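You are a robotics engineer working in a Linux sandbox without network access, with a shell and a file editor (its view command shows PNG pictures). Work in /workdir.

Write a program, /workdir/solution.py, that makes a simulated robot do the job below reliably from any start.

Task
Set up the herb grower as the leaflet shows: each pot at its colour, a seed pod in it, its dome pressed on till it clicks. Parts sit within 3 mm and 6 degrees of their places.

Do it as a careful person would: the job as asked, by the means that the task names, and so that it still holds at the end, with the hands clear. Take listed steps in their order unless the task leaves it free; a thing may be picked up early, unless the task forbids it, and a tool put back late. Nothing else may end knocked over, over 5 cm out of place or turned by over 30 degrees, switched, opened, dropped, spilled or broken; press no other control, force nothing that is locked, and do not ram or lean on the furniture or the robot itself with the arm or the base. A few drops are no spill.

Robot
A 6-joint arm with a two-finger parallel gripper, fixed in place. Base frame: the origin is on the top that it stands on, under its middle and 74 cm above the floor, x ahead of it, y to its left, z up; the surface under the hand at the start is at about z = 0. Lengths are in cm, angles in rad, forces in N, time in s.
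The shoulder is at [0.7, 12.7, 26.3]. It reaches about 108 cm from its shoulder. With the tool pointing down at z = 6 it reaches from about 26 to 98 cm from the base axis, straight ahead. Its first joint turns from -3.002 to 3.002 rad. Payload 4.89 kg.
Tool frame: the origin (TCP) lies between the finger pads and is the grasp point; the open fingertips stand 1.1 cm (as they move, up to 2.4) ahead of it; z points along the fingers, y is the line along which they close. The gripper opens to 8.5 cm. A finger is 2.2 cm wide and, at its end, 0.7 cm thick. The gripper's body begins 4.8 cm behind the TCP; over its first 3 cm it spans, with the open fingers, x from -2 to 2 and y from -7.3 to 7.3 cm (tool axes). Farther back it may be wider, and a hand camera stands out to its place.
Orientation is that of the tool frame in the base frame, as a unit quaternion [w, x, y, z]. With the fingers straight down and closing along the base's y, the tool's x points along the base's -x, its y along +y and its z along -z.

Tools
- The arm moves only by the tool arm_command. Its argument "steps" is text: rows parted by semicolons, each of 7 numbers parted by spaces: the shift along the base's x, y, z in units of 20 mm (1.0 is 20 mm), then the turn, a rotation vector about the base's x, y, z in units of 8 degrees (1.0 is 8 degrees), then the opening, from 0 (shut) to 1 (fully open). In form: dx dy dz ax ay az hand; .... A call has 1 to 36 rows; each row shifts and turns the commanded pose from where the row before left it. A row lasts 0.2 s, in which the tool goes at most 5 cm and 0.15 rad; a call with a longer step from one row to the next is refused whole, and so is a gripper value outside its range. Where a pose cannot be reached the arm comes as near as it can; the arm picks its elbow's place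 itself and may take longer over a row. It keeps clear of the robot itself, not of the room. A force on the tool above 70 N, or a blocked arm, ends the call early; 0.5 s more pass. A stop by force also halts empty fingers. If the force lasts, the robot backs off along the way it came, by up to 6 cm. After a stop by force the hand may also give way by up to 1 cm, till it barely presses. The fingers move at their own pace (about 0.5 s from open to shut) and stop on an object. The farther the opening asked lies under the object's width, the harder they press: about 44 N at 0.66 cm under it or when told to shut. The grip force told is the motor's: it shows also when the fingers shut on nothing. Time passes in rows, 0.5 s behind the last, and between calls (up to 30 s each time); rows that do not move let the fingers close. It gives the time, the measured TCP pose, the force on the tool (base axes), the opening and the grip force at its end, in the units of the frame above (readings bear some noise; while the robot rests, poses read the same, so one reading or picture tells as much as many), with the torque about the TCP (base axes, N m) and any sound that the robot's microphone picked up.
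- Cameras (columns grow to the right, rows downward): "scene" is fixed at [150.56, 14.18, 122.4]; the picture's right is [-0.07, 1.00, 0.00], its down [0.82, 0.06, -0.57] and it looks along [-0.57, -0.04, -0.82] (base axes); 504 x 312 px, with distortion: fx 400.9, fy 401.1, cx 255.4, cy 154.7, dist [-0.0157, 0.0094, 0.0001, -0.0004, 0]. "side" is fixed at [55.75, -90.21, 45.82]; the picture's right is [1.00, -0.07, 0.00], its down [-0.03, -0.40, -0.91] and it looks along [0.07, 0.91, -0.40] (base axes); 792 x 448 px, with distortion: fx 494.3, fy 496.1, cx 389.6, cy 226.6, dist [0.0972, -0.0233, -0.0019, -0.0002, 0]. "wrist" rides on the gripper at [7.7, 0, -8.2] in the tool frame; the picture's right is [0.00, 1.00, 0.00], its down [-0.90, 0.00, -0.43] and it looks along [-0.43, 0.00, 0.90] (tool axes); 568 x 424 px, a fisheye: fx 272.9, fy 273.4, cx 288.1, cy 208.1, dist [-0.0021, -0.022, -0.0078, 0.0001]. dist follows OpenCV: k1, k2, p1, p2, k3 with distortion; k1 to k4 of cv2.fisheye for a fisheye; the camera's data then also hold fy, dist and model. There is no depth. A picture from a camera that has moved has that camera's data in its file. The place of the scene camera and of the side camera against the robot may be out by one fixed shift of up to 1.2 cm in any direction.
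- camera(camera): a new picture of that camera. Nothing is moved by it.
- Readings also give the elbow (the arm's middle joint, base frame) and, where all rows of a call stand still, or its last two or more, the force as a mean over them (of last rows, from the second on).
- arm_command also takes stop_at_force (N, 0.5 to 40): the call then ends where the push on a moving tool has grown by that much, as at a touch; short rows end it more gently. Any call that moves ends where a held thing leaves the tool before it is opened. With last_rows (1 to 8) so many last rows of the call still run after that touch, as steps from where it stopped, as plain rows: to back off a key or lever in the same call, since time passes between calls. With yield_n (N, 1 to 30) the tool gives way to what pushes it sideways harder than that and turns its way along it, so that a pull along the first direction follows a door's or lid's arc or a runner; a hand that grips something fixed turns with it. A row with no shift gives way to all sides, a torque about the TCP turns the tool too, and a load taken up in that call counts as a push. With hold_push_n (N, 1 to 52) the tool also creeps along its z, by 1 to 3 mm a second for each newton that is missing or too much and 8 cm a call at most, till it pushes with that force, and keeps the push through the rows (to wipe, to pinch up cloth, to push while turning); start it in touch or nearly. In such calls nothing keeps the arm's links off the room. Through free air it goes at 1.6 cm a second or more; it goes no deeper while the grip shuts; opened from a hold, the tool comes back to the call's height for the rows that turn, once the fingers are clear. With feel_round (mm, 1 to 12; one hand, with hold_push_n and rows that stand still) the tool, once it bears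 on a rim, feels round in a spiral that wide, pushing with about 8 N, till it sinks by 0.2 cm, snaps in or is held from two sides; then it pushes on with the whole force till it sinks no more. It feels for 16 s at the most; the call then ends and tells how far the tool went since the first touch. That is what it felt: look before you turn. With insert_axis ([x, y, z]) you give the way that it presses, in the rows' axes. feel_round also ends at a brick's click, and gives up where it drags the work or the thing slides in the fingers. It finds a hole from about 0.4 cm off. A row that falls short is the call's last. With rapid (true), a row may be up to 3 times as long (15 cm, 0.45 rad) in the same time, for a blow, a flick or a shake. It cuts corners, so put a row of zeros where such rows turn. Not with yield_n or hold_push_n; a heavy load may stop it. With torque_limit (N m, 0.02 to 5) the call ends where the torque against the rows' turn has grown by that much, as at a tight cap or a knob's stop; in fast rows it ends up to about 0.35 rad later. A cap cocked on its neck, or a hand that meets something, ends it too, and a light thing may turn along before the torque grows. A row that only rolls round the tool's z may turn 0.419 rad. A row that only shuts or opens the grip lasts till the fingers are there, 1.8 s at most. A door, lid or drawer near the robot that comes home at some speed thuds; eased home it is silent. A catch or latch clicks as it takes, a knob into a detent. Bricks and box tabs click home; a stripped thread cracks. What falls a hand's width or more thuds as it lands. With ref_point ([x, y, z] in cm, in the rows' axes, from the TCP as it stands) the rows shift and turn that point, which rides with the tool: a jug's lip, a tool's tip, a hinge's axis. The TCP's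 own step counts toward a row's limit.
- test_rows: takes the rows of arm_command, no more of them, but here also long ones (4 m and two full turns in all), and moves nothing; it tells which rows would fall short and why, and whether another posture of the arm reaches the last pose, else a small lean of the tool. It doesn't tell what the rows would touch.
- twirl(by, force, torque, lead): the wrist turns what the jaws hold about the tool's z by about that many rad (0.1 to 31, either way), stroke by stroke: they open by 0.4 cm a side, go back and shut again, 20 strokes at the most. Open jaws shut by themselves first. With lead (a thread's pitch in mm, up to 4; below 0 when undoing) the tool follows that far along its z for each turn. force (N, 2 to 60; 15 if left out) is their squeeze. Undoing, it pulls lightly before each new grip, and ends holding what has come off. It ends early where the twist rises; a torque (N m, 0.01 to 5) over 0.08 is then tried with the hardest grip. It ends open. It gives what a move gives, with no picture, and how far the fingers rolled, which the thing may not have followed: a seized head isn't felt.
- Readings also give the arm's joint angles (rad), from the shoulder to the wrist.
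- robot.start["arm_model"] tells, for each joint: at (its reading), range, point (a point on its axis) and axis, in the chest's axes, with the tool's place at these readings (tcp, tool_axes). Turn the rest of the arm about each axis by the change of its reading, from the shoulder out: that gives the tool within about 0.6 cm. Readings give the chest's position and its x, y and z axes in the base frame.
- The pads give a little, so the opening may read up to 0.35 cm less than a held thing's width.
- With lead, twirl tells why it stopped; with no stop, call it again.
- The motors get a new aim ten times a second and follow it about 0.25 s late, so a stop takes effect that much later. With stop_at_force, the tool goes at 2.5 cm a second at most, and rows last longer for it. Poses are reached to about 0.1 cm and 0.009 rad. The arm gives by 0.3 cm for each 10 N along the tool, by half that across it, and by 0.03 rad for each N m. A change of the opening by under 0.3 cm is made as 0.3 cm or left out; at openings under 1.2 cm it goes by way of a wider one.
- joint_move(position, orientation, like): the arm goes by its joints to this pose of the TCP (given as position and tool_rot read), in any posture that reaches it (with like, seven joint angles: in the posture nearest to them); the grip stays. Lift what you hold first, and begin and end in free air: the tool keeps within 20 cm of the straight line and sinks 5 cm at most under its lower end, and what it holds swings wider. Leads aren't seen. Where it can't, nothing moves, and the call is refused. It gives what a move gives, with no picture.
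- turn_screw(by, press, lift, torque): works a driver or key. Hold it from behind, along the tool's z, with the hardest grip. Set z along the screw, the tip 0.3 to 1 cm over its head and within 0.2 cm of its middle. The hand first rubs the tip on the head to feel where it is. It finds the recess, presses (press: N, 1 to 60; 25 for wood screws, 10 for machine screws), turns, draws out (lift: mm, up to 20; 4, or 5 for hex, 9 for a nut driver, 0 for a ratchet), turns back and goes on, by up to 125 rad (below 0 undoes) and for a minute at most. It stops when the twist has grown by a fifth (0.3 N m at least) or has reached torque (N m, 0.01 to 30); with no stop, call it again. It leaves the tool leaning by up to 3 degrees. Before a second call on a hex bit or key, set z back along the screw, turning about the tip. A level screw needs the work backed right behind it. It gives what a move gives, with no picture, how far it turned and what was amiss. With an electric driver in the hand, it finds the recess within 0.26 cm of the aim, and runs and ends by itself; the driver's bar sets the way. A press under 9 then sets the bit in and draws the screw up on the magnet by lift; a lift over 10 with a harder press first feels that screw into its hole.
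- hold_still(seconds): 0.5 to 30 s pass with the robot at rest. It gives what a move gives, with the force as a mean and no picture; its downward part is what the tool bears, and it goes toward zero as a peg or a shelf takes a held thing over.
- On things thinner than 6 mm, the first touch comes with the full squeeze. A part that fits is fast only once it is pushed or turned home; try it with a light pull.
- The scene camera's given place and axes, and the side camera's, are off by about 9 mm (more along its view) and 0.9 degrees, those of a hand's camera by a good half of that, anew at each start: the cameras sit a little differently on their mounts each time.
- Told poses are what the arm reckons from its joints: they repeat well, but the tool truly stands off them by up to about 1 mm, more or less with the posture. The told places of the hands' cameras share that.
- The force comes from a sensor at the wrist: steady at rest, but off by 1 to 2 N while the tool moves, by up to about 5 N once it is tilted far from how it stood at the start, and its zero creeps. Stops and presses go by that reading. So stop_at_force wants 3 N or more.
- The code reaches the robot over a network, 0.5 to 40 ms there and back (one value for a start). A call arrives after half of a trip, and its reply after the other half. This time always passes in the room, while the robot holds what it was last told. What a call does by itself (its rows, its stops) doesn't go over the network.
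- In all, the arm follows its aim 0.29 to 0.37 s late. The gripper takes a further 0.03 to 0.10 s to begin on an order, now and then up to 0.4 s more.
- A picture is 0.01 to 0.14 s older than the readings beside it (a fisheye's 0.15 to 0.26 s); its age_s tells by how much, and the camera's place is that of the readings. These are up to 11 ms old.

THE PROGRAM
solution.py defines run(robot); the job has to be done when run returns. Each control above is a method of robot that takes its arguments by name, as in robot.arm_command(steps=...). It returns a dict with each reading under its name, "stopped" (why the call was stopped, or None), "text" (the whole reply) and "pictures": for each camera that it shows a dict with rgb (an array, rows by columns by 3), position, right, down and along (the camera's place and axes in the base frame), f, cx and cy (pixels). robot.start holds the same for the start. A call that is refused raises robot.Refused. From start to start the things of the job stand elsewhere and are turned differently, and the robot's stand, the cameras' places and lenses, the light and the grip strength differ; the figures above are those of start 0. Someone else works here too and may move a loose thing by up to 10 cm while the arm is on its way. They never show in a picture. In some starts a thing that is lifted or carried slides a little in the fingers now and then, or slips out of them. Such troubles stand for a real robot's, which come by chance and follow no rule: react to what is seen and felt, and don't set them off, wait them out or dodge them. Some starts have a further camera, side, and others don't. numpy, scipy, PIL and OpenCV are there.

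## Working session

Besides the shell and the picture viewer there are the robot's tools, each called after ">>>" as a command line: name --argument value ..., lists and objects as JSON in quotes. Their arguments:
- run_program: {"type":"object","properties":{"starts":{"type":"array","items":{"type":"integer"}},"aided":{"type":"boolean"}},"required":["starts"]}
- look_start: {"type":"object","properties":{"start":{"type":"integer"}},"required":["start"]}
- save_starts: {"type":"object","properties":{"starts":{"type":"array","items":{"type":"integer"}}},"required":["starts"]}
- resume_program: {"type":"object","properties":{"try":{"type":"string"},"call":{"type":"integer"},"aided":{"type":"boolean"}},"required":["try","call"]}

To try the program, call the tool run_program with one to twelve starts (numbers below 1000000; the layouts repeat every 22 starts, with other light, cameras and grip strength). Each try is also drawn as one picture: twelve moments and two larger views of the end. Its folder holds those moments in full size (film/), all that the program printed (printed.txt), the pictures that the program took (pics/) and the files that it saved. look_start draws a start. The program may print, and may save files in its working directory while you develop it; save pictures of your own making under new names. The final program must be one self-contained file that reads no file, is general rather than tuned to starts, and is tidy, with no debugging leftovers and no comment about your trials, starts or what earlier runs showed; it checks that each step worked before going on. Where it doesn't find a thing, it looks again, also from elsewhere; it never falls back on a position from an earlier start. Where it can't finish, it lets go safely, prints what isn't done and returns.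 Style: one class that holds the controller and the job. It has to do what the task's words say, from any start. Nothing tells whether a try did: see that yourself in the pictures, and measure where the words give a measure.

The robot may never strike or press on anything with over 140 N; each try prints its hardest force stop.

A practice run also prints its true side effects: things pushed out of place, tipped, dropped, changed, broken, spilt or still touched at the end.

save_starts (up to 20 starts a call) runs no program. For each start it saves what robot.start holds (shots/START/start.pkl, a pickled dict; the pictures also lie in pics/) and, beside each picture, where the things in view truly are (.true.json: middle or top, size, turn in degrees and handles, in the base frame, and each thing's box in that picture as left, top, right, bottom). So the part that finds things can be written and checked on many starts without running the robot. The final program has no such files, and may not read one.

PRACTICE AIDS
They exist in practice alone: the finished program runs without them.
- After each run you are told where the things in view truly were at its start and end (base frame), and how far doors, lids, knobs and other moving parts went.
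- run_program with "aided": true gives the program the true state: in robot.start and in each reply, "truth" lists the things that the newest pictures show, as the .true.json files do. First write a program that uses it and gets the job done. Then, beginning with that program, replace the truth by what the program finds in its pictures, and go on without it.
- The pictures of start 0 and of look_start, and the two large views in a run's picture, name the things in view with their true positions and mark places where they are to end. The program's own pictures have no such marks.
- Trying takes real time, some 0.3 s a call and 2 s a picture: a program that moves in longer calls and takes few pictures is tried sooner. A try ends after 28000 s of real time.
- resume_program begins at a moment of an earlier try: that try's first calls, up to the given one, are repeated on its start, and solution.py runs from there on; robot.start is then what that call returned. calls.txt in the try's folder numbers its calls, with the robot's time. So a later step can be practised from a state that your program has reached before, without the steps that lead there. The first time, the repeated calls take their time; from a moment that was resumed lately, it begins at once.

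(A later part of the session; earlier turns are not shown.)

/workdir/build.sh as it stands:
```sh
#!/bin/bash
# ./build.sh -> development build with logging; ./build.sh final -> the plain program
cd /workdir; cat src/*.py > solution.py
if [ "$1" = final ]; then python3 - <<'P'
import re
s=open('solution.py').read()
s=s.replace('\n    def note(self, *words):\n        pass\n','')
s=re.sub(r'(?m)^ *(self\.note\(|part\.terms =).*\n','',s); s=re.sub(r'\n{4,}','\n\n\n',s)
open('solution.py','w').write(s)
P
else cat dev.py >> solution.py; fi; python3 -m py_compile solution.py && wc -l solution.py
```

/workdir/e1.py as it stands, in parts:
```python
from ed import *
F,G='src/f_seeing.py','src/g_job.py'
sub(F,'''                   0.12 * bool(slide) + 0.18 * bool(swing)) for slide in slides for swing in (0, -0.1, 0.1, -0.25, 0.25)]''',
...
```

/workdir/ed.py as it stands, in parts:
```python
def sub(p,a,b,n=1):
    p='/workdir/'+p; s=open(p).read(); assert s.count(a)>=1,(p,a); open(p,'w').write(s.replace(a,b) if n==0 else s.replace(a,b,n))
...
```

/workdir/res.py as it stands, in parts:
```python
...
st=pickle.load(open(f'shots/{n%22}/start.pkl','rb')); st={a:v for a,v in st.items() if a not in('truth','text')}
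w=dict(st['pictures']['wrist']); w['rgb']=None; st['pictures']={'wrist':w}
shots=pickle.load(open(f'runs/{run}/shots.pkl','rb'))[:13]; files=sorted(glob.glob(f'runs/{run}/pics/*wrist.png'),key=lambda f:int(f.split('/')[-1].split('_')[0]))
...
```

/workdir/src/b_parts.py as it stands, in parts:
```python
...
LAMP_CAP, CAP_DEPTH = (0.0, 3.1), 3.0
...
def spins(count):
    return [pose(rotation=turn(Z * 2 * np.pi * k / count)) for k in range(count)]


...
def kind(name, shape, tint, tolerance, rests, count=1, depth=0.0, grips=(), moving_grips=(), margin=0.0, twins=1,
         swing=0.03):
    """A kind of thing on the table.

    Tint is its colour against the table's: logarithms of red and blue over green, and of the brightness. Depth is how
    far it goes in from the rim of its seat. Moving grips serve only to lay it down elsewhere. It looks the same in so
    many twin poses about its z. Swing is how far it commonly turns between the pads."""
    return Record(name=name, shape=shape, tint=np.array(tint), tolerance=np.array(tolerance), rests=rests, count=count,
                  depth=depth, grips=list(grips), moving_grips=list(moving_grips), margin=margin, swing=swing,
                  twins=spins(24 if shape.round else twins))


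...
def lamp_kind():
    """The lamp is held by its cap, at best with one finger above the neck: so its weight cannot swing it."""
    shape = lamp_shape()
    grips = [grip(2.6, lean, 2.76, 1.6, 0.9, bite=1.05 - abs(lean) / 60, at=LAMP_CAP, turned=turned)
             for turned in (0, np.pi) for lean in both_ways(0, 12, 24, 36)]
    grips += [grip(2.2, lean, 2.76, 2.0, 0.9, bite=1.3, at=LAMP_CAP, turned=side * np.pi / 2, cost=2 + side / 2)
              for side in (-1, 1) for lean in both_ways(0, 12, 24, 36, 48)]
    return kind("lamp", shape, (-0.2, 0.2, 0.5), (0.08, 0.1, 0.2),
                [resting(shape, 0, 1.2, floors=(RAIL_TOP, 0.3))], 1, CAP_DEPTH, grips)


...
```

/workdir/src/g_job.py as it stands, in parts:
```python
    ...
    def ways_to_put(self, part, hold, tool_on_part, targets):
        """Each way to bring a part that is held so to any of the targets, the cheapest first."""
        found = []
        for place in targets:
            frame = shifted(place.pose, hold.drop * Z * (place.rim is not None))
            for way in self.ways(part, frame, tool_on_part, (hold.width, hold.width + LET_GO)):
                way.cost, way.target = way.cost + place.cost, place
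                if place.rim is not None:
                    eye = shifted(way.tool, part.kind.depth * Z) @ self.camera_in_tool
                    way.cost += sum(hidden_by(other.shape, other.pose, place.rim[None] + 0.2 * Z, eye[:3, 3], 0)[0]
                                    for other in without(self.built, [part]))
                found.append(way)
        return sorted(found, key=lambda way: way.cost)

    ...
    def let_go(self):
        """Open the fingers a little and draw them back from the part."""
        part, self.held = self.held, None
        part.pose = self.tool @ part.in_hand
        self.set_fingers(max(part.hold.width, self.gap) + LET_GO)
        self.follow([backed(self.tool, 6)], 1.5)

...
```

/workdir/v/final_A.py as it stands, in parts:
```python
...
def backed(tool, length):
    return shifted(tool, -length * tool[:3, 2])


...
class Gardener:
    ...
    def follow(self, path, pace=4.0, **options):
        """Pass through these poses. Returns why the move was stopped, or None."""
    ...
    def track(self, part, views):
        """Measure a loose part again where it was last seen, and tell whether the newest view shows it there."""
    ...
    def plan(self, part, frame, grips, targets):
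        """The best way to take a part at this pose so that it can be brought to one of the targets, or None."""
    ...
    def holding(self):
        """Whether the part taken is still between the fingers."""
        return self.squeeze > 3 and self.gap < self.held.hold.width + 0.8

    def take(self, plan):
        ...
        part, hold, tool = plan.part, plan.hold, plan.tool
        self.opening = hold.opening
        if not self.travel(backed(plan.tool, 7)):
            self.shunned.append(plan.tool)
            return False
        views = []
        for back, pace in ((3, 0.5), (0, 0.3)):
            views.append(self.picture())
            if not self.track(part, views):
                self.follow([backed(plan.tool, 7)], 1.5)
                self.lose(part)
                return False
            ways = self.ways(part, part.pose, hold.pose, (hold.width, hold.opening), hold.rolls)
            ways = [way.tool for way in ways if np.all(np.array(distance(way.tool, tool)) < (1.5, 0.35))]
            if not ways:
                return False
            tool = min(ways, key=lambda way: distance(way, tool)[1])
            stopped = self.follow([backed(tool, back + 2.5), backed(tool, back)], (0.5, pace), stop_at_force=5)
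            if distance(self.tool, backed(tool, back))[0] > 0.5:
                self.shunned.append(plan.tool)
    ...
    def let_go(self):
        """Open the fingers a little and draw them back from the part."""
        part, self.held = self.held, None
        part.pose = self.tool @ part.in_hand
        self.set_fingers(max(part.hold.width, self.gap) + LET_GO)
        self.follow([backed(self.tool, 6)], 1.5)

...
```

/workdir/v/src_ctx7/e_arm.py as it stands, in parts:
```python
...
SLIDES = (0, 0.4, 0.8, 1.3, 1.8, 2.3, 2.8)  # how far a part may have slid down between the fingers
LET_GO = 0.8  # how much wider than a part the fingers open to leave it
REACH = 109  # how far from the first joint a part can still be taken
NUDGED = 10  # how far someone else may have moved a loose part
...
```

```bash
cd /workdir && cp -r src v/src_A && python3 - <<'P'
from ed import *
sub('src/e_arm.py','LET_GO = 0.8  # how much wider than a part the fingers open to leave it\n','')
sub('src/g_job.py','(hold.width, hold.width + LET_GO)','(hold.width, hold.width + part.kind.release)')
sub('src/g_job.py','self.gap) + LET_GO)','self.gap) + part.kind.release)')
sub('src/b_parts.py','         swing=0.03):','         swing=0.03, release=0.8):')
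sub('src/b_parts.py','Swing is how far it commonly turns between the pads."""','Swing is how far it commonly turns between the pads. Release is how much wider the\n    fingers open to leave it."""')
sub('src/b_parts.py','                  twins=spins(24 if','                  release=release, twins=spins(24 if')
sub('src/b_parts.py','''so its weight cannot swing it."""''','''so its weight cannot swing it.

    Once let go it leans the post in its socket, so the fingers open wide enough to stay clear of the cap."""''')
sub('src/b_parts.py','1, CAP_DEPTH, grips)','1, CAP_DEPTH, grips, release=2.6)')
P
diff -r src v/src_A; for r in 024_start427 025_start460 024_start435 024_start418; do python3 res.py $r 15; done; python3 res.py 024_start427 15; sed -n 1,200p dev.py | grep -n "_RESUME" ; head -5 runs/024_start427/calls.txt
```

```text
diff -r src/b_parts.py v/src_A/b_parts.py
130c130
<          swing=0.03, release=0.8):
---
>          swing=0.03):
135,136c135
<     many twin poses about its z. Swing is how far it commonly turns between the pads. Release is how much wider the
<     fingers open to leave it."""
---
>     many twin poses about its z. Swing is how far it commonly turns between the pads."""
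139c138
<                   release=release, twins=spins(24 if shape.round else twins))
---
>                   twins=spins(24 if shape.round else twins))
209,211c208
<     """The lamp is held by its cap, at best with one finger above the neck: so its weight cannot swing it.
< 
<     Once let go it leans the post in its socket, so the fingers open wide enough to stay clear of the cap."""
---
>     """The lamp is held by its cap, at best with one finger above the neck: so its weight cannot swing it."""
218c215
<                 [resting(shape, 0, 1.2, floors=(RAIL_TOP, 0.3))], 1, CAP_DEPTH, grips, release=2.6)
---
>                 [resting(shape, 0, 1.2, floors=(RAIL_TOP, 0.3))], 1, CAP_DEPTH, grips)
diff -r src/e_arm.py v/src_A/e_arm.py
9a10
> LET_GO = 0.8  # how much wider than a part the fingers open to leave it
diff -r src/g_job.py v/src_A/g_job.py
29c29
<             for way in self.ways(part, frame, tool_on_part, (hold.width, hold.width + part.kind.release)):
---
>             for way in self.ways(part, frame, tool_on_part, (hold.width, hold.width + LET_GO)):
128c128
<         self.set_fingers(max(part.hold.width, self.gap) + part.kind.release)
---
>         self.set_fingers(max(part.hold.width, self.gap) + LET_GO)
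resume 024_start427 at call 534 lamp
resume 025_start460 at call 491 lamp
resume 024_start435 at call 560 lamp
resume 024_start418 at call 522 lamp
resume 024_start427 at call 534 lamp
74:_RESUME = None
77:    if _RESUME and k < _RESUME['k']:
1 0.9 s arm_command
2 3.0 s arm_command
3 4.0 s hold_still
4 4.0 s camera
5 6.1 s arm_command
```

>>> resume_program --try "024_start427" --call 534 --aided true

```text
start 427: the program crashed; ended at 990 s after 0 calls; force stops 0; side effects: none; picture: runs/027_start427/film.png
truly, at the start (base frame, cm): herb grower base middle [51.7, 12.3, 3.5], turned -122.0 degrees; bamboo deck middle [88.0, 17.5, 2.0], turned 138.0 degrees; water gauge middle [91.3, 41.1, 5.4], turned -132.0 degrees; green net pot middle [48.1, -15.5, 3.4], turned -135.0 degrees; peat seed pod middle [41.5, -23.3, 3.5], turned 153.0 degrees; purple net pot middle [61.7, -27.2, 3.4], turned 171.0 degrees; peat seed pod middle [53.4, -32.9, 3.5], turned -135.0 degrees; yellow net pot middle [38.9, -13.4, 3.4], turned 170.0 degrees; peat seed pod middle [25.6, -1.0, 2.7], turned -175.0 degrees; red net pot middle [53.7, -21.2, 3.4], turned -135.0 degrees; peat seed pod middle [47.7, -27.2, 3.5], turned -135.0 degrees; lamp post middle [105.0, 28.7, 2.4], turned 48.0 degrees; grow lamp middle [95.8, 26.0, 3.4], turned -42.0 degrees; seedling dome middle [36.1, -27.6, 2.5], turned -135.0 degrees; seedling dome middle [32.4, -37.3, 1.7], turned 55.0 degrees; seedling dome middle [31.9, -18.6, 2.5], turned -15.0 degrees
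truly, at the end (base frame, cm): herb grower base middle [51.7, 12.3, 3.5], turned -122.0 degrees; bamboo deck middle [50.3, 13.1, 6.6], turned -122.0 degrees; water gauge middle [43.2, 3.2, 6.6], turned 135.0 degrees; green net pot middle [56.6, 21.6, 6.0], turned -77.0 degrees; peat seed pod middle [53.5, 16.5, 6.5], turned -168.0 degrees; purple net pot middle [53.5, 16.5, 6.0], turned -159.0 degrees; peat seed pod middle [50.2, 11.4, 6.5], turned -72.0 degrees; yellow net pot middle [50.2, 11.4, 6.0], turned -149.0 degrees; peat seed pod middle [46.9, 6.4, 6.5], turned -180.0 degrees; red net pot middle [46.9, 6.3, 6.0], turned -92.0 degrees; peat seed pod middle [56.6, 21.6, 6.5], turned -77.0 degrees; lamp post middle [55.6, 9.9, 13.5], turned 58.0 degrees; grow lamp middle [95.8, 26.0, 3.4], turned -42.0 degrees; seedling dome middle [56.6, 21.6, 9.0], turned -77.0 degrees; seedling dome middle [50.2, 11.4, 9.0], turned 127.0 degrees; seedling dome middle [46.9, 6.3, 9.0], turned -2.0 degrees
Traceback (most recent call last):
  File "solution.py", line 1893, in run
    g=Gardener(p); g.read(now if 'position' in now else p.hold_still(seconds=0.5)); g.opening=S['opening']; g.mount,g.table,g.outline=S['mount'],S['table'],S['outline']
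  File "solution.py", line 1870, in _init
    _rng = np.random.default_rng(int(np.asarray(robot.start['pictures']['wrist']['rgb'], np.int64).sum()))
                                     ~~~~~~~~~~^^^^^^^^^^^^^^^^^^^^^^^^^^^^^^^^^^^^^^^^^^^^^^^^^^^
TypeError: int() argument must be a string, a bytes-like object or a real number, not 'NoneType'
```

```bash
cd /workdir && sed -i "s/w\['rgb'\]=None/w['rgb']=np.zeros(1)/" res.py && python3 res.py 024_start427 15
```

```text
resume 024_start427 at call 534 lamp
```

>>> resume_program --try "024_start427" --call 534 --aided true

```text
start 427: the program ran to its end; ended at 1033 s after 22 calls; force stops 0; side effects: none; picture: runs/028_start427/film.png
truly, at the start (base frame, cm): herb grower base middle [51.7, 12.3, 3.5], turned -122.0 degrees; bamboo deck middle [88.0, 17.5, 2.0], turned 138.0 degrees; water gauge middle [91.3, 41.1, 5.4], turned -132.0 degrees; green net pot middle [48.1, -15.5, 3.4], turned -135.0 degrees; peat seed pod middle [41.5, -23.3, 3.5], turned 153.0 degrees; purple net pot middle [61.7, -27.2, 3.4], turned 171.0 degrees; peat seed pod middle [53.4, -32.9, 3.5], turned -135.0 degrees; yellow net pot middle [38.9, -13.4, 3.4], turned 170.0 degrees; peat seed pod middle [25.6, -1.0, 2.7], turned -175.0 degrees; red net pot middle [53.7, -21.2, 3.4], turned -135.0 degrees; peat seed pod middle [47.7, -27.2, 3.5], turned -135.0 degrees; lamp post middle [105.0, 28.7, 2.4], turned 48.0 degrees; grow lamp middle [95.8, 26.0, 3.4], turned -42.0 degrees; seedling dome middle [36.1, -27.6, 2.5], turned -135.0 degrees; seedling dome middle [32.4, -37.3, 1.7], turned 55.0 degrees; seedling dome middle [31.9, -18.6, 2.5], turned -15.0 degrees
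truly, at the end (base frame, cm): herb grower base middle [51.7, 12.3, 3.5], turned -122.0 degrees; bamboo deck middle [50.3, 13.1, 6.6], turned -122.0 degrees; water gauge middle [43.2, 3.2, 6.6], turned 135.0 degrees; green net pot middle [56.6, 21.6, 6.0], turned -77.0 degrees; peat seed pod middle [53.5, 16.5, 6.5], turned -168.0 degrees; purple net pot middle [53.5, 16.5, 6.0], turned -159.0 degrees; peat seed pod middle [50.2, 11.4, 6.5], turned -72.0 degrees; yellow net pot middle [50.2, 11.4, 6.0], turned -149.0 degrees; peat seed pod middle [46.9, 6.4, 6.5], turned -180.0 degrees; red net pot middle [46.9, 6.3, 6.0], turned -92.0 degrees; peat seed pod middle [56.6, 21.6, 6.5], turned -77.0 degrees; lamp post middle [55.4, 10.0, 13.5], turned 58.0 degrees; grow lamp middle [52.6, 11.7, 22.2], turned -122.0 degrees; seedling dome middle [56.6, 21.6, 9.0], turned -77.0 degrees; seedling dome middle [50.2, 11.4, 9.0], turned 127.0 degrees; seedling dome middle [46.9, 6.3, 9.0], turned -2.0 degrees
```

```bash
cd /workdir && python3 - <<'P'
from ed import *
sub('src/g_job.py','''        """Open the fingers a little and draw them back from the part."""
''','''        """Open the fingers a little and draw them back from the part."""
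        if not self.holding():
            print(f"The {self.held.kind.name} has slipped out of the fingers.")
''')
sub('src/g_job.py','''            if not self.track(part, views):
                self.follow([backed(plan.tool, 7)], 1.5)
''','''            if not self.track(part, views):
                print(f"The {part.kind.name} is no longer where it was seen.")
                self.follow([backed(plan.tool, 7)], 1.5)
''')
P
./build.sh final && cp solution.py v/final_B.py && diff v/final_A.py solution.py; awk 'length>120' solution.py | wc -l; python3 -m pyflakes solution.py 2>/dev/null; md5sum solution.py
```

```text
1702 solution.py
342c342
<          swing=0.03):
---
>          swing=0.03, release=0.8):
347c347,348
<     many twin poses about its z. Swing is how far it commonly turns between the pads."""
---
>     many twin poses about its z. Swing is how far it commonly turns between the pads. Release is how much wider the
>     fingers open to leave it."""
350c351
<                   twins=spins(24 if shape.round else twins))
---
>                   release=release, twins=spins(24 if shape.round else twins))
420c421,423
<     """The lamp is held by its cap, at best with one finger above the neck: so its weight cannot swing it."""
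---
>     """The lamp is held by its cap, at best with one finger above the neck: so its weight cannot swing it.
> 
>     Once let go it leans the post in its socket, so the fingers open wide enough to stay clear of the cap."""
427c430
<                 [resting(shape, 0, 1.2, floors=(RAIL_TOP, 0.3))], 1, CAP_DEPTH, grips)
---
>                 [resting(shape, 0, 1.2, floors=(RAIL_TOP, 0.3))], 1, CAP_DEPTH, grips, release=2.6)
935d937
< LET_GO = 0.8  # how much wider than a part the fingers open to leave it
1385c1387
<             for way in self.ways(part, frame, tool_on_part, (hold.width, hold.width + LET_GO)):
---
>             for way in self.ways(part, frame, tool_on_part, (hold.width, hold.width + part.kind.release)):
1449a1452
>                 print(f"The {part.kind.name} is no longer where it was seen.")
1481a1485,1486
>         if not self.holding():
>             print(f"The {self.held.kind.name} has slipped out of the fingers.")
1484c1489
<         self.set_fingers(max(part.hold.width, self.gap) + LET_GO)
---
>         self.set_fingers(max(part.hold.width, self.gap) + part.kind.release)
0
1d5ad3aa30c84dffdf9ecdf3ccfa9442  solution.py
```

>>> run_program --starts '[484,486,488,489,490,492,494,496,499,500,501,504]' --aided false

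```text
start 484: the program ran to its end; ended at 945 s after 494 calls; force stops 0; side effects: none; picture: runs/029_start484/film.png
truly, at the start (base frame, cm): herb grower base middle [56.3, 8.7, 3.5], turned 45.0 degrees; bamboo deck middle [86.7, 20.3, 2.0], turned 138.0 degrees; water gauge middle [90.1, 43.9, 5.4], turned -132.0 degrees; green net pot middle [48.1, -15.5, 3.4], turned -135.0 degrees; peat seed pod middle [44.1, -20.0, 3.5], turned -52.0 degrees; purple net pot middle [67.8, -22.2, 2.1], turned 133.0 degrees; peat seed pod middle [56.2, -34.8, 3.5], turned 124.0 degrees; yellow net pot middle [42.6, -6.6, 3.4], turned 10.0 degrees; peat seed pod middle [20.4, -5.6, 2.7], turned 6.0 degrees; red net pot middle [53.7, -21.2, 3.4], turned -135.0 degrees; peat seed pod middle [51.6, -29.1, 3.5], turned 86.0 degrees; lamp post middle [103.7, 31.4, 2.4], turned 48.0 degrees; grow lamp middle [94.5, 28.8, 3.4], turned -42.0 degrees; seedling dome middle [38.9, -26.3, 2.5], turned -47.0 degrees; seedling dome middle [45.3, -40.9, 2.5], turned -175.0 degrees; seedling dome middle [31.5, -20.4, 2.5], turned 51.0 degrees
truly, at the end (base frame, cm): herb grower base middle [56.3, 8.7, 3.5], turned 45.0 degrees; bamboo deck middle [57.4, 7.6, 6.6], turned 45.0 degrees; water gauge middle [66.6, 15.7, 6.6], turned -162.0 degrees; green net pot middle [49.4, 0.6, 6.0], turned -152.0 degrees; peat seed pod middle [57.9, 9.3, 6.5], turned -14.0 degrees; purple net pot middle [53.8, 4.9, 6.0], turned 46.0 degrees; peat seed pod middle [53.7, 4.9, 6.5], turned 149.0 degrees; yellow net pot middle [57.9, 9.2, 6.0], turned 40.0 degrees; peat seed pod middle [62.2, 13.4, 6.5], turned 40.0 degrees; red net pot middle [62.2, 13.4, 6.0], turned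 -105.0 degrees; peat seed pod middle [49.5, 0.6, 6.5], turned 128.0 degrees; lamp post middle [53.2, 11.8, 13.5], turned 45.0 degrees; grow lamp middle [55.6, 9.5, 22.2], turned 45.0 degrees; seedling dome middle [53.8, 4.9, 9.0], turned -33.0 degrees; seedling dome middle [57.9, 9.2, 9.0], turned -114.0 degrees; seedling dome middle [62.2, 13.4, 9.0], turned 81.0 degrees
The herb grower is set up.

start 486: the program ran to its end; ended at 923 s after 503 calls; force stops 0; side effects: none; picture: runs/029_start486/film.png
truly, at the start (base frame, cm): herb grower base middle [48.8, 2.1, 3.5], turned 45.0 degrees; bamboo deck middle [79.1, 14.1, 2.0], turned 136.0 degrees; water gauge middle [83.0, 37.6, 5.4], turned -134.0 degrees; green net pot middle [40.2, -20.4, 3.4], turned -125.0 degrees; peat seed pod middle [35.5, -26.7, 3.5], turned 65.0 degrees; purple net pot middle [62.5, -17.6, 2.6], turned -116.0 degrees; peat seed pod middle [51.1, -40.4, 3.5], turned -44.0 degrees; yellow net pot middle [36.1, -14.1, 3.4], turned -172.0 degrees; peat seed pod middle [28.9, -20.7, 3.5], turned 61.0 degrees; red net pot middle [44.6, -29.9, 3.4], turned 130.0 degrees; peat seed pod middle [39.6, -34.4, 3.5], turned -135.0 degrees; lamp post middle [96.3, 24.9, 2.4], turned 46.0 degrees; grow lamp middle [87.1, 22.4, 3.4], turned -44.0 degrees; seedling dome middle [27.9, -34.6, 2.5], turned -135.0 degrees; seedling dome middle [41.8, -44.9, 2.5], turned 98.0 degrees; seedling dome middle [22.3, -29.0, 2.5], turned -135.0 degrees
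truly, at the end (base frame, cm): herb grower base middle [48.8, 2.1, 3.5], turned 45.0 degrees; bamboo deck middle [49.8, 1.0, 6.6], turned 45.0 degrees; water gauge middle [59.0, 9.1, 6.6], turned -149.0 degrees; green net pot middle [41.9, -5.9, 6.0], turned -92.0 degrees; peat seed pod middle [45.9, -1.6, 6.5], turned 113.0 degrees; purple net pot middle [46.1, -1.6, 6.0], turned -102.0 degrees; peat seed pod middle [41.9, -5.9, 6.5], turned -20.0 degrees; yellow net pot middle [50.3, 2.6, 6.0], turned 172.0 degrees; peat seed pod middle [54.6, 7.1, 6.5], turned 118.0 degrees; red net pot middle [54.5, 7.0, 6.0], turned -167.0 degrees; peat seed pod middle [50.3, 2.6, 6.5], turned -77.0 degrees; lamp post middle [45.7, 5.2, 13.5], turned 45.0 degrees; grow lamp middle [48.0, 2.9, 22.2], turned 45.0 degrees; seedling dome middle [50.3, 2.6, 9.0], turned -91.0 degrees; seedling dome middle [46.1, -1.6, 9.0], turned 143.0 degrees; seedling dome middle [54.5, 7.0, 9.0], turned -75.0 degrees
The herb grower is set up.

start 488: the program ran to its end; ended at 938 s after 503 calls; force stops 0; side effects: none; picture: runs/029_start488/film.png
truly, at the start (base frame, cm): herb grower base middle [52.8, 5.8, 3.5], turned -64.0 degrees; bamboo deck middle [87.8, 18.7, 2.0], turned 137.0 degrees; water gauge middle [91.4, 42.3, 5.4], turned -133.0 degrees; green net pot middle [49.5, -15.4, 3.4], turned 106.0 degrees; peat seed pod middle [43.8, -19.4, 3.5], turned -36.0 degrees; purple net pot middle [64.6, -18.8, 2.6], turned 8.0 degrees; peat seed pod middle [55.1, -37.3, 3.5], turned -64.0 degrees; yellow net pot middle [42.4, -9.9, 3.4], turned -135.0 degrees; peat seed pod middle [34.5, -16.5, 3.5], turned -177.0 degrees; red net pot middle [57.1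, -24.2, 3.4], turned 31.0 degrees; peat seed pod middle [50.5, -29.0, 3.5], turned 37.0 degrees; lamp post middle [104.9, 29.7, 2.4], turned 47.0 degrees; grow lamp middle [92.8, 29.9, 3.4], turned -41.0 degrees; seedling dome middle [36.1, -27.6, 2.5], turned -135.0 degrees; seedling dome middle [48.7, -44.8, 2.2], turned -26.0 degrees; seedling dome middle [30.4, -21.9, 2.5], turned -135.0 degrees
truly, at the end (base frame, cm): herb grower base middle [52.8, 5.8, 3.5], turned -64.0 degrees; bamboo deck middle [51.5, 5.1, 6.6], turned -64.0 degrees; water gauge middle [56.0, -6.3, 6.6], turned 178.0 degrees; green net pot middle [47.7, 14.9, 6.0], turned 131.0 degrees; peat seed pod middle [47.6, 14.8, 6.5], turned 11.0 degrees; purple net pot middle [50.3, 9.5, 6.0], turned 1.0 degrees; peat seed pod middle [50.4, 9.5, 6.5], turned -14.0 degrees; yellow net pot middle [52.9, 4.0, 6.0], turned -110.0 degrees; peat seed pod middle [55.5, -1.4, 6.5], turned -136.0 degrees; red net pot middle [55.5, -1.4, 6.0], turned 25.0 degrees; peat seed pod middle [52.8, 4.0, 6.5], turned 75.0 degrees; lamp post middle [56.8, 7.7, 13.5], turned 116.0 degrees; grow lamp middle [53.9, 6.2, 22.2], turned -64.0 degrees; seedling dome middle [50.3, 9.5, 9.0], turned -109.0 degrees; seedling dome middle [47.7, 14.9, 9.0], turned 27.0 degrees; seedling dome middle [55.5, -1.4, 9.0], turned -94.0 degrees
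The herb grower is set up.

start 489: the program ran to its end; ended at 996 s after 523 calls; force stops 0; side effects: none; picture: runs/029_start489/film.png
truly, at the start (base frame, cm): herb grower base middle [53.3, 4.7, 3.5], turned 41.0 degrees; bamboo deck middle [84.5, 13.6, 2.0], turned 150.0 degrees; water gauge middle [82.6, 37.4, 5.4], turned -120.0 degrees; green net pot middle [44.5, -19.1, 3.4], turned -135.0 degrees; peat seed pod middle [35.4, -24.5, 3.5], turned -37.0 degrees; purple net pot middle [56.5, -18.3, 2.6], turned 139.0 degrees; peat seed pod middle [51.9, -33.1, 3.5], turned -134.0 degrees; yellow net pot middle [40.1, -10.4, 3.4], turned 156.0 degrees; peat seed pod middle [24.9, -9.9, 2.7], turned -159.0 degrees; red net pot middle [50.2, -24.7, 3.4], turned -135.0 degrees; peat seed pod middle [44.2, -30.8, 3.5], turned -135.0 degrees; lamp post middle [98.6, 28.2, 2.4], turned 60.0 degrees; grow lamp middle [90.2, 23.6, 3.4], turned -30.0 degrees; seedling dome middle [31.3, -32.3, 2.5], turned 69.0 degrees; seedling dome middle [49.9, -44.8, 2.2], turned 62.0 degrees; seedling dome middle [26.0, -26.2, 2.5], turned -64.0 degrees
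truly, at the end (base frame, cm): herb grower base middle [53.3, 4.7, 3.5], turned 41.0 degrees; bamboo deck middle [54.3, 3.6, 6.6], turned 41.0 degrees; water gauge middle [64.0, 11.0, 6.6], turned -139.0 degrees; green net pot middle [46.0, -2.8, 6.0], turned -108.0 degrees; peat seed pod middle [50.6, 1.1, 6.5], turned 0.0 degrees; purple net pot middle [50.4, 1.2, 6.0], turned 151.0 degrees; peat seed pod middle [45.8, -2.8, 6.5], turned -107.0 degrees; yellow net pot middle [54.9, 5.2, 6.0], turned 151.0 degrees; peat seed pod middle [59.5, 9.2, 6.5], turned -138.0 degrees; red net pot middle [59.5, 9.1, 6.0], turned -109.0 degrees; peat seed pod middle [55.0, 5.3, 6.5], turned -79.0 degrees; lamp post middle [50.4, 8.0, 13.5], turned 41.0 degrees; grow lamp middle [52.6, 5.5, 22.2], turned 41.0 degrees; seedling dome middle [54.9, 5.2, 9.0], turned 95.0 degrees; seedling dome middle [50.4, 1.2, 9.0], turned 89.0 degrees; seedling dome middle [59.5, 9.1, 9.0], turned -26.0 degrees
The dome has slipped out of the fingers.
The herb grower is set up.

start 490: the program ran to its end; ended at 918 s after 491 calls; force stops 0; side effects: none; picture: runs/029_start490/film.png
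truly, at the start (base frame, cm): herb grower base middle [58.0, 8.3, 3.5], turned 43.0 degrees; bamboo deck middle [81.9, 19.7, 2.0], turned 133.0 degrees; water gauge middle [87.1, 43.0, 5.4], turned -137.0 degrees; green net pot middle [48.1, -15.5, 3.4], turned -135.0 degrees; peat seed pod middle [42.1, -21.6, 3.5], turned -135.0 degrees; purple net pot middle [62.2, -15.2, 2.6], turned 114.0 degrees; peat seed pod middle [56.5, -39.3, 2.7], turned -44.0 degrees; yellow net pot middle [42.0, -10.9, 3.4], turned -34.0 degrees; peat seed pod middle [36.4, -15.9, 3.5], turned -135.0 degrees; red net pot middle [55.9, -22.5, 3.4], turned 134.0 degrees; peat seed pod middle [44.1, -27.3, 3.5], turned 145.0 degrees; lamp post middle [99.7, 29.5, 2.4], turned 43.0 degrees; grow lamp middle [90.3, 27.6, 3.4], turned -47.0 degrees; seedling dome middle [36.1, -27.6, 2.5], turned -135.0 degrees; seedling dome middle [48.9, -36.2, 2.5], turned 59.0 degrees; seedling dome middle [31.3, -19.2, 2.5], turned -42.0 degrees
truly, at the end (base frame, cm): herb grower base middle [58.0, 8.3, 3.5], turned 43.0 degrees; bamboo deck middle [59.1, 7.2, 6.6], turned 43.0 degrees; water gauge middle [68.5, 15.0, 6.6], turned -168.0 degrees; green net pot middle [50.9, 0.7, 6.0], turned -107.0 degrees; peat seed pod middle [55.2, 4.7, 6.5], turned -92.0 degrees; purple net pot middle [55.3, 4.8, 6.0], turned 129.0 degrees; peat seed pod middle [59.8, 8.7, 6.5], turned 9.0 degrees; yellow net pot middle [59.6, 8.9, 6.0], turned -4.0 degrees; peat seed pod middle [64.0, 12.8, 6.5], turned -92.0 degrees; red net pot middle [64.0, 13.0, 6.0], turned 178.0 degrees; peat seed pod middle [50.9, 0.6, 6.5], turned -174.0 degrees; lamp post middle [55.0, 11.5, 13.5], turned 43.0 degrees; grow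 lamp middle [57.3, 9.2, 22.2], turned 43.0 degrees; seedling dome middle [55.3, 4.8, 9.0], turned -61.0 degrees; seedling dome middle [59.6, 8.9, 9.0], turned 163.0 degrees; seedling dome middle [64.0, 13.0, 9.0], turned 17.0 degrees
The herb grower is set up.

start 492: the program ran to its end; ended at 972 s after 515 calls; force stops 0; side effects: none; picture: runs/029_start492/film.png
truly, at the start (base frame, cm): herb grower base middle [49.7, 2.5, 3.5], turned -51.0 degrees; bamboo deck middle [83.3, 13.4, 2.0], turned 140.0 degrees; water gauge middle [85.6, 37.1, 5.4], turned -130.0 degrees; green net pot middle [42.6, -20.3, 3.4], turned 76.0 degrees; peat seed pod middle [38.5, -25.1, 3.5], turned -135.0 degrees; purple net pot middle [59.3, -28.1, 3.4], turned -25.0 degrees; peat seed pod middle [52.3, -39.2, 3.5], turned -111.0 degrees; yellow net pot middle [38.9, -13.4, 3.4], turned -135.0 degrees; peat seed pod middle [20.2, -14.1, 2.7], turned -58.0 degrees; red net pot middle [51.7, -22.7, 3.4], turned 22.0 degrees; peat seed pod middle [47.7, -29.8, 3.5], turned -46.0 degrees; lamp post middle [99.8, 25.2, 2.4], turned 50.0 degrees; grow lamp middle [90.7, 22.2, 3.4], turned -40.0 degrees; seedling dome middle [32.5, -31.1, 2.5], turned -135.0 degrees; seedling dome middle [44.6, -43.7, 2.5], turned -78.0 degrees; seedling dome middle [26.8, -22.4, 2.5], turned -145.0 degrees
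truly, at the end (base frame, cm): herb grower base middle [49.7, 2.5, 3.5], turned -51.0 degrees; bamboo deck middle [48.5, 1.5, 6.6], turned -51.0 degrees; water gauge middle [55.7, -8.4, 6.6], turned -165.0 degrees; green net pot middle [42.4, 10.2, 6.0], turned 71.0 degrees; peat seed pod middle [49.9, 0.7, 6.5], turned -81.0 degrees; purple net pot middle [46.2, 5.6, 6.0], turned -3.0 degrees; peat seed pod middle [42.3, 10.3, 6.5], turned -49.0 degrees; yellow net pot middle [50.0, 0.8, 6.0], turned -81.0 degrees; peat seed pod middle [53.7, -3.9, 6.5], turned -37.0 degrees; red net pot middle [53.8, -3.8, 6.0], turned 62.0 degrees; peat seed pod middle [46.2, 5.7, 6.5], turned 15.0 degrees; lamp post middle [53.1, 5.3, 13.5], turned 39.0 degrees; grow lamp middle [50.6, 3.2, 22.2], turned -51.0 degrees; seedling dome middle [50.0, 0.8, 9.0], turned -96.0 degrees; seedling dome middle [46.2, 5.6, 9.0], turned -55.0 degrees; seedling dome middle [53.8, -3.8, 9.0], turned -121.0 degrees
The dome is no longer where it was seen.
The herb grower is set up.

start 494: the program ran to its end; ended at 969 s after 520 calls; force stops 0; side effects: none; picture: runs/029_start494/film.png
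truly, at the start (base frame, cm): herb grower base middle [52.3, 5.7, 3.5], turned 45.0 degrees; bamboo deck middle [86.8, 15.2, 2.0], turned 140.0 degrees; water gauge middle [89.3, 39.0, 5.4], turned -130.0 degrees; green net pot middle [45.7, -18.8, 3.4], turned 142.0 degrees; peat seed pod middle [36.9, -27.9, 3.5], turned 92.0 degrees; purple net pot middle [61.0, -22.2, 2.6], turned -96.0 degrees; peat seed pod middle [50.1, -38.3, 3.5], turned -176.0 degrees; yellow net pot middle [38.8, -14.1, 3.4], turned -140.0 degrees; peat seed pod middle [32.3, -16.0, 3.5], turned -1.0 degrees; red net pot middle [52.3, -29.7, 3.4], turned 40.0 degrees; peat seed pod middle [44.8, -30.1, 3.5], turned 32.0 degrees; lamp post middle [103.4, 27.0, 2.4], turned 50.0 degrees; grow lamp middle [94.3, 24.0, 3.4], turned -40.0 degrees; seedling dome middle [31.0, -31.2, 2.5], turned -140.0 degrees; seedling dome middle [47.7, -45.7, 2.2], turned 34.0 degrees; seedling dome middle [25.8, -25.1, 2.5], turned -140.0 degrees
truly, at the end (base frame, cm): herb grower base middle [52.3, 5.7, 3.5], turned 45.0 degrees; bamboo deck middle [53.4, 4.6, 6.6], turned 45.0 degrees; water gauge middle [62.5, 12.6, 6.6], turned -161.0 degrees; green net pot middle [45.4, -2.2, 6.0], turned 155.0 degrees; peat seed pod middle [49.5, 1.9, 6.5], turned 148.0 degrees; purple net pot middle [49.6, 2.0, 6.0], turned -79.0 degrees; peat seed pod middle [45.4, -2.3, 6.5], turned -154.0 degrees; yellow net pot middle [53.9, 6.3, 6.0], turned -109.0 degrees; peat seed pod middle [58.0, 10.5, 6.5], turned 59.0 degrees; red net pot middle [58.1, 10.5, 6.0], turned 85.0 degrees; peat seed pod middle [53.8, 6.2, 6.5], turned 79.0 degrees; lamp post middle [49.2, 8.8, 13.5], turned 45.0 degrees; grow lamp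 middle [51.6, 6.5, 22.2], turned 45.0 degrees; seedling dome middle [53.9, 6.3, 9.0], turned -125.0 degrees; seedling dome middle [45.4, -2.2, 9.0], turned 50.0 degrees; seedling dome middle [58.1, 10.5, 9.0], turned -94.0 degrees
The pod is no longer where it was seen.
The herb grower is set up.

start 496: the program ran to its end; ended at 1575 s after 908 calls; force stops 0; side effects: none; picture: runs/029_start496/film.png
truly, at the start (base frame, cm): herb grower base middle [49.0, -0.1, 3.5], turned 42.0 degrees; bamboo deck middle [79.6, 11.4, 2.0], turned 133.0 degrees; water gauge middle [84.8, 34.7, 5.4], turned -137.0 degrees; green net pot middle [40.3, -23.8, 3.4], turned 27.0 degrees; peat seed pod middle [36.3, -30.8, 3.5], turned 87.0 degrees; purple net pot middle [62.4, -23.5, 2.6], turned 95.0 degrees; peat seed pod middle [46.3, -39.9, 3.5], turned -135.0 degrees; yellow net pot middle [35.4, -17.0, 3.4], turned -135.0 degrees; peat seed pod middle [27.0, -21.5, 3.5], turned -175.0 degrees; red net pot middle [49.1, -31.2, 3.4], turned -41.0 degrees; peat seed pod middle [40.7, -34.3, 3.5], turned -135.0 degrees; lamp post middle [97.4, 21.2, 2.4], turned 43.0 degrees; grow lamp middle [88.0, 19.3, 3.4], turned -47.0 degrees; seedling dome middle [29.0, -34.6, 2.5], turned -135.0 degrees; seedling dome middle [45.5, -50.3, 2.1], turned 85.0 degrees; seedling dome middle [23.3, -29.0, 2.5], turned -135.0 degrees
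truly, at the end (base frame, cm): herb grower base middle [49.0, -0.1, 3.5], turned 42.0 degrees; bamboo deck middle [50.1, -1.1, 6.6], turned 42.0 degrees; water gauge middle [59.6, 6.5, 6.6], turned -169.0 degrees; green net pot middle [41.9, -7.6, 6.0], turned 56.0 degrees; peat seed pod middle [46.1, -3.6, 6.5], turned 148.0 degrees; purple net pot middle [46.2, -3.5, 6.0], turned 121.0 degrees; peat seed pod middle [41.9, -7.7, 6.5], turned -109.0 degrees; yellow net pot middle [50.7, 0.4, 6.0], turned -154.0 degrees; peat seed pod middle [55.0, 4.4, 6.5], turned -166.0 degrees; red net pot middle [55.1, 4.4, 6.0], turned -26.0 degrees; peat seed pod middle [50.7, 0.4, 6.5], turned -78.0 degrees; lamp post middle [46.1, 3.2, 13.5], turned 42.0 degrees; grow lamp middle [48.3, 0.8, 22.2], turned 42.0 degrees; seedling dome middle [46.2, -3.5, 9.0], turned -78.0 degrees; seedling dome middle [50.7, 0.4, 9.0], turned 112.0 degrees; seedling dome middle [55.1, 4.4, 9.0], turned -153.0 degrees
The pod is no longer where it was seen.
The post has slipped out of the fingers.
The herb grower is set up.

start 499: the program ran to its end; ended at 978 s after 524 calls; force stops 0; side effects: none; picture: runs/029_start499/film.png
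truly, at the start (base frame, cm): herb grower base middle [54.1, 4.8, 3.5], turned 41.0 degrees; bamboo deck middle [82.4, 14.2, 2.0], turned 131.0 degrees; water gauge middle [88.4, 37.3, 5.4], turned -139.0 degrees; green net pot middle [44.6, -19.1, 3.4], turned -135.0 degrees; peat seed pod middle [35.4, -25.0, 3.5], turned -58.0 degrees; purple net pot middle [53.9, -17.0, 2.6], turned -27.0 degrees; peat seed pod middle [59.0, -38.8, 2.7], turned -94.0 degrees; yellow net pot middle [38.9, -13.4, 3.4], turned -135.0 degrees; peat seed pod middle [32.9, -19.4, 3.5], turned -135.0 degrees; red net pot middle [50.2, -24.7, 3.4], turned -135.0 degrees; peat seed pod middle [42.9, -33.9, 3.5], turned 11.0 degrees; lamp post middle [100.5, 23.3, 2.4], turned 41.0 degrees; grow lamp middle [91.1, 21.8, 3.4], turned -49.0 degrees; seedling dome middle [32.5, -31.1, 2.5], turned -135.0 degrees; seedling dome middle [42.9, -45.7, 2.5], turned 75.0 degrees; seedling dome middle [26.9, -25.5, 2.5], turned -135.0 degrees
truly, at the end (base frame, cm): herb grower base middle [54.1, 4.8, 3.5], turned 41.0 degrees; bamboo deck middle [55.1, 3.6, 6.6], turned 41.0 degrees; water gauge middle [64.8, 11.1, 6.6], turned -172.0 degrees; green net pot middle [46.7, -2.7, 6.0], turned -108.0 degrees; peat seed pod middle [55.6, 5.1, 6.5], turned -5.0 degrees; purple net pot middle [51.2, 1.3, 6.0], turned -24.0 degrees; peat seed pod middle [46.8, -2.7, 6.5], turned -75.0 degrees; yellow net pot middle [55.6, 5.2, 6.0], turned -109.0 degrees; peat seed pod middle [60.1, 9.2, 6.5], turned -78.0 degrees; red net pot middle [60.2, 9.2, 6.0], turned -93.0 degrees; peat seed pod middle [51.0, 1.3, 6.5], turned 54.0 degrees; lamp post middle [51.1, 8.0, 13.5], turned 41.0 degrees; grow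 lamp middle [53.3, 5.6, 22.4], turned 42.0 degrees; seedling dome middle [55.6, 5.2, 9.0], turned -108.0 degrees; seedling dome middle [46.7, -2.7, 9.0], turned 131.0 degrees; seedling dome middle [60.2, 9.2, 9.0], turned -117.0 degrees
The dome is no longer where it was seen.
The herb grower is set up.

start 500: the program ran to its end; ended at 923 s after 487 calls; force stops 0; side effects: none; picture: runs/029_start500/film.png
truly, at the start (base frame, cm): herb grower base middle [48.9, 3.2, 3.5], turned -30.0 degrees; bamboo deck middle [74.6, 11.2, 2.0], turned 129.0 degrees; water gauge middle [81.4, 34.1, 5.4], turned -141.0 degrees; green net pot middle [40.5, -21.7, 3.4], turned -133.0 degrees; peat seed pod middle [34.2, -30.0, 3.5], turned -95.0 degrees; purple net pot middle [53.2, -29.6, 3.4], turned -144.0 degrees; peat seed pod middle [48.9, -46.8, 2.7], turned 159.0 degrees; yellow net pot middle [35.5, -12.1, 3.4], turned 8.0 degrees; peat seed pod middle [25.9, -19.9, 3.5], turned 27.0 degrees; red net pot middle [47.1, -25.8, 3.4], turned 135.0 degrees; peat seed pod middle [41.0, -36.9, 3.5], turned 145.0 degrees; lamp post middle [93.1, 19.7, 2.4], turned 39.0 degrees; grow lamp middle [83.6, 18.5, 3.4], turned -51.0 degrees; seedling dome middle [28.7, -34.0, 2.5], turned -133.0 degrees; seedling dome middle [39.2, -49.4, 2.5], turned -178.0 degrees; seedling dome middle [22.9, -28.5, 2.5], turned -133.0 degrees
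truly, at the end (base frame, cm): herb grower base middle [48.9, 3.2, 3.5], turned -30.0 degrees; bamboo deck middle [48.1, 1.9, 6.6], turned -30.0 degrees; water gauge middle [58.4, -4.9, 6.6], turned -156.0 degrees; green net pot middle [39.5, 7.9, 6.0], turned -89.0 degrees; peat seed pod middle [39.4, 7.9, 6.5], turned -29.0 degrees; purple net pot middle [44.6, 4.9, 6.0], turned -100.0 degrees; peat seed pod middle [49.9, 1.7, 6.5], turned -143.0 degrees; yellow net pot middle [49.9, 1.8, 6.0], turned 21.0 degrees; peat seed pod middle [54.9, -1.1, 6.5], turned 66.0 degrees; red net pot middle [55.1, -1.1, 6.0], turned 165.0 degrees; peat seed pod middle [44.4, 4.9, 6.5], turned -148.0 degrees; lamp post middle [51.1, 7.0, 13.5], turned 60.0 degrees; grow lamp middle [49.4, 4.2, 22.2], turned -30.0 degrees; seedling dome middle [49.9, 1.8, 9.0], turned -134.0 degrees; seedling dome middle [44.6, 4.9, 9.0], turned -142.0 degrees; seedling dome middle [55.1, -1.1, 9.0], turned -134.0 degrees
The herb grower is set up.

start 501: the program ran to its end; ended at 1068 s after 561 calls; force stops 0; side effects: none; picture: runs/029_start501/film.png
truly, at the start (base frame, cm): herb grower base middle [56.3, 7.6, 3.5], turned 41.0 degrees; bamboo deck middle [88.8, 21.7, 2.0], turned 141.0 degrees; water gauge middle [90.9, 45.5, 5.4], turned -129.0 degrees; green net pot middle [48.7, -14.1, 3.4], turned -39.0 degrees; peat seed pod middle [42.1, -21.6, 3.5], turned -135.0 degrees; purple net pot middle [66.0, -17.0, 2.6], turned 66.0 degrees; peat seed pod middle [57.8, -36.9, 2.7], turned 42.0 degrees; yellow net pot middle [42.4, -9.9, 3.4], turned -135.0 degrees; peat seed pod middle [29.6, -11.8, 1.4], turned -117.0 degrees; red net pot middle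 [53.7, -21.2, 3.4], turned -135.0 degrees; peat seed pod middle [48.4, -24.9, 3.5], turned -177.0 degrees; lamp post middle [105.1, 33.7, 2.4], turned 51.0 degrees; grow lamp middle [96.1, 30.6, 3.4], turned -39.0 degrees; seedling dome middle [36.1, -27.6, 2.5], turned -135.0 degrees; seedling dome middle [51.8, -40.7, 2.5], turned 88.0 degrees; seedling dome middle [27.4, -21.8, 2.5], turned 101.0 degrees
truly, at the end (base frame, cm): herb grower base middle [56.3, 7.6, 3.5], turned 41.0 degrees; bamboo deck middle [57.3, 6.5, 6.6], turned 41.0 degrees; water gauge middle [67.1, 13.9, 6.6], turned -165.0 degrees; green net pot middle [48.9, 0.3, 6.0], turned -49.0 degrees; peat seed pod middle [48.8, 0.3, 6.5], turned -109.0 degrees; purple net pot middle [53.3, 4.2, 6.0], turned 90.0 degrees; peat seed pod middle [53.3, 4.3, 6.5], turned 76.0 degrees; yellow net pot middle [57.9, 8.1, 6.0], turned -124.0 degrees; peat seed pod middle [62.4, 12.0, 6.5], turned 66.0 degrees; red net pot middle [62.5, 12.0, 6.0], turned -126.0 degrees; peat seed pod middle [57.9, 8.0, 6.5], turned -140.0 degrees; lamp post middle [53.4, 10.9, 13.5], turned 41.0 degrees; grow lamp middle [55.6, 8.4, 22.2], turned 41.0 degrees; seedling dome middle [48.9, 0.3, 9.0], turned -64.0 degrees; seedling dome middle [57.9, 8.1, 9.0], turned 145.0 degrees; seedling dome middle [62.5, 12.0, 9.0], turned 173.0 degrees
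The pod has slipped out of the fingers.
The herb grower is set up.

start 504: the program ran to its end; ended at 992 s after 514 calls; force stops 0; side effects: none; picture: runs/029_start504/film.png
truly, at the start (base frame, cm): herb grower base middle [55.3, 8.6, 3.5], turned 44.0 degrees; bamboo deck middle [87.0, 19.0, 2.0], turned 143.0 degrees; water gauge middle [88.0, 42.8, 5.4], turned -127.0 degrees; green net pot middle [48.1, -15.6, 3.4], turned -135.0 degrees; peat seed pod middle [42.1, -21.6, 3.5], turned -135.0 degrees; purple net pot middle [59.4, -29.4, 3.4], turned -173.0 degrees; peat seed pod middle [53.6, -34.5, 3.5], turned 156.0 degrees; yellow net pot middle [42.9, -6.5, 3.4], turned -145.0 degrees; peat seed pod middle [36.4, -15.9, 3.5], turned -135.0 degrees; red net pot middle [53.7, -21.2, 3.4], turned -135.0 degrees; peat seed pod middle [47.7, -27.2, 3.5], turned -135.0 degrees; lamp post middle [102.8, 31.7, 2.4], turned 53.0 degrees; grow lamp middle [93.9, 28.2, 3.4], turned -37.0 degrees; seedling dome middle [36.1, -27.6, 2.5], turned -135.0 degrees; seedling dome middle [33.7, -41.1, 1.7], turned 33.0 degrees; seedling dome middle [30.4, -21.9, 2.5], turned -135.0 degrees
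truly, at the end (base frame, cm): herb grower base middle [55.3, 8.6, 3.5], turned 44.0 degrees; bamboo deck middle [56.3, 7.5, 6.6], turned 44.0 degrees; water gauge middle [65.7, 15.3, 6.6], turned -142.0 degrees; green net pot middle [48.2, 0.8, 6.0], turned -128.0 degrees; peat seed pod middle [52.4, 5.0, 6.5], turned -106.0 degrees; purple net pot middle [52.5, 4.9, 6.0], turned -143.0 degrees; peat seed pod middle [56.8, 9.0, 6.5], turned -141.0 degrees; yellow net pot middle [56.9, 9.0, 6.0], turned -160.0 degrees; peat seed pod middle [61.2, 13.2, 6.5], turned -91.0 degrees; red net pot middle [61.2, 13.2, 6.0], turned -91.0 degrees; peat seed pod middle [48.0, 0.8, 6.5], turned -91.0 degrees; lamp post middle [52.2, 11.8, 13.5], turned 44.0 degrees; grow lamp middle [54.5, 9.4, 22.2], turned 44.0 degrees; seedling dome middle [48.2, 0.8, 9.0], turned -76.0 degrees; seedling dome middle [56.9, 9.0, 9.0], turned 121.0 degrees; seedling dome middle [61.2, 13.2, 9.0], turned -46.0 degrees
The lamp has slipped out of the fingers.
The herb grower is set up.
```

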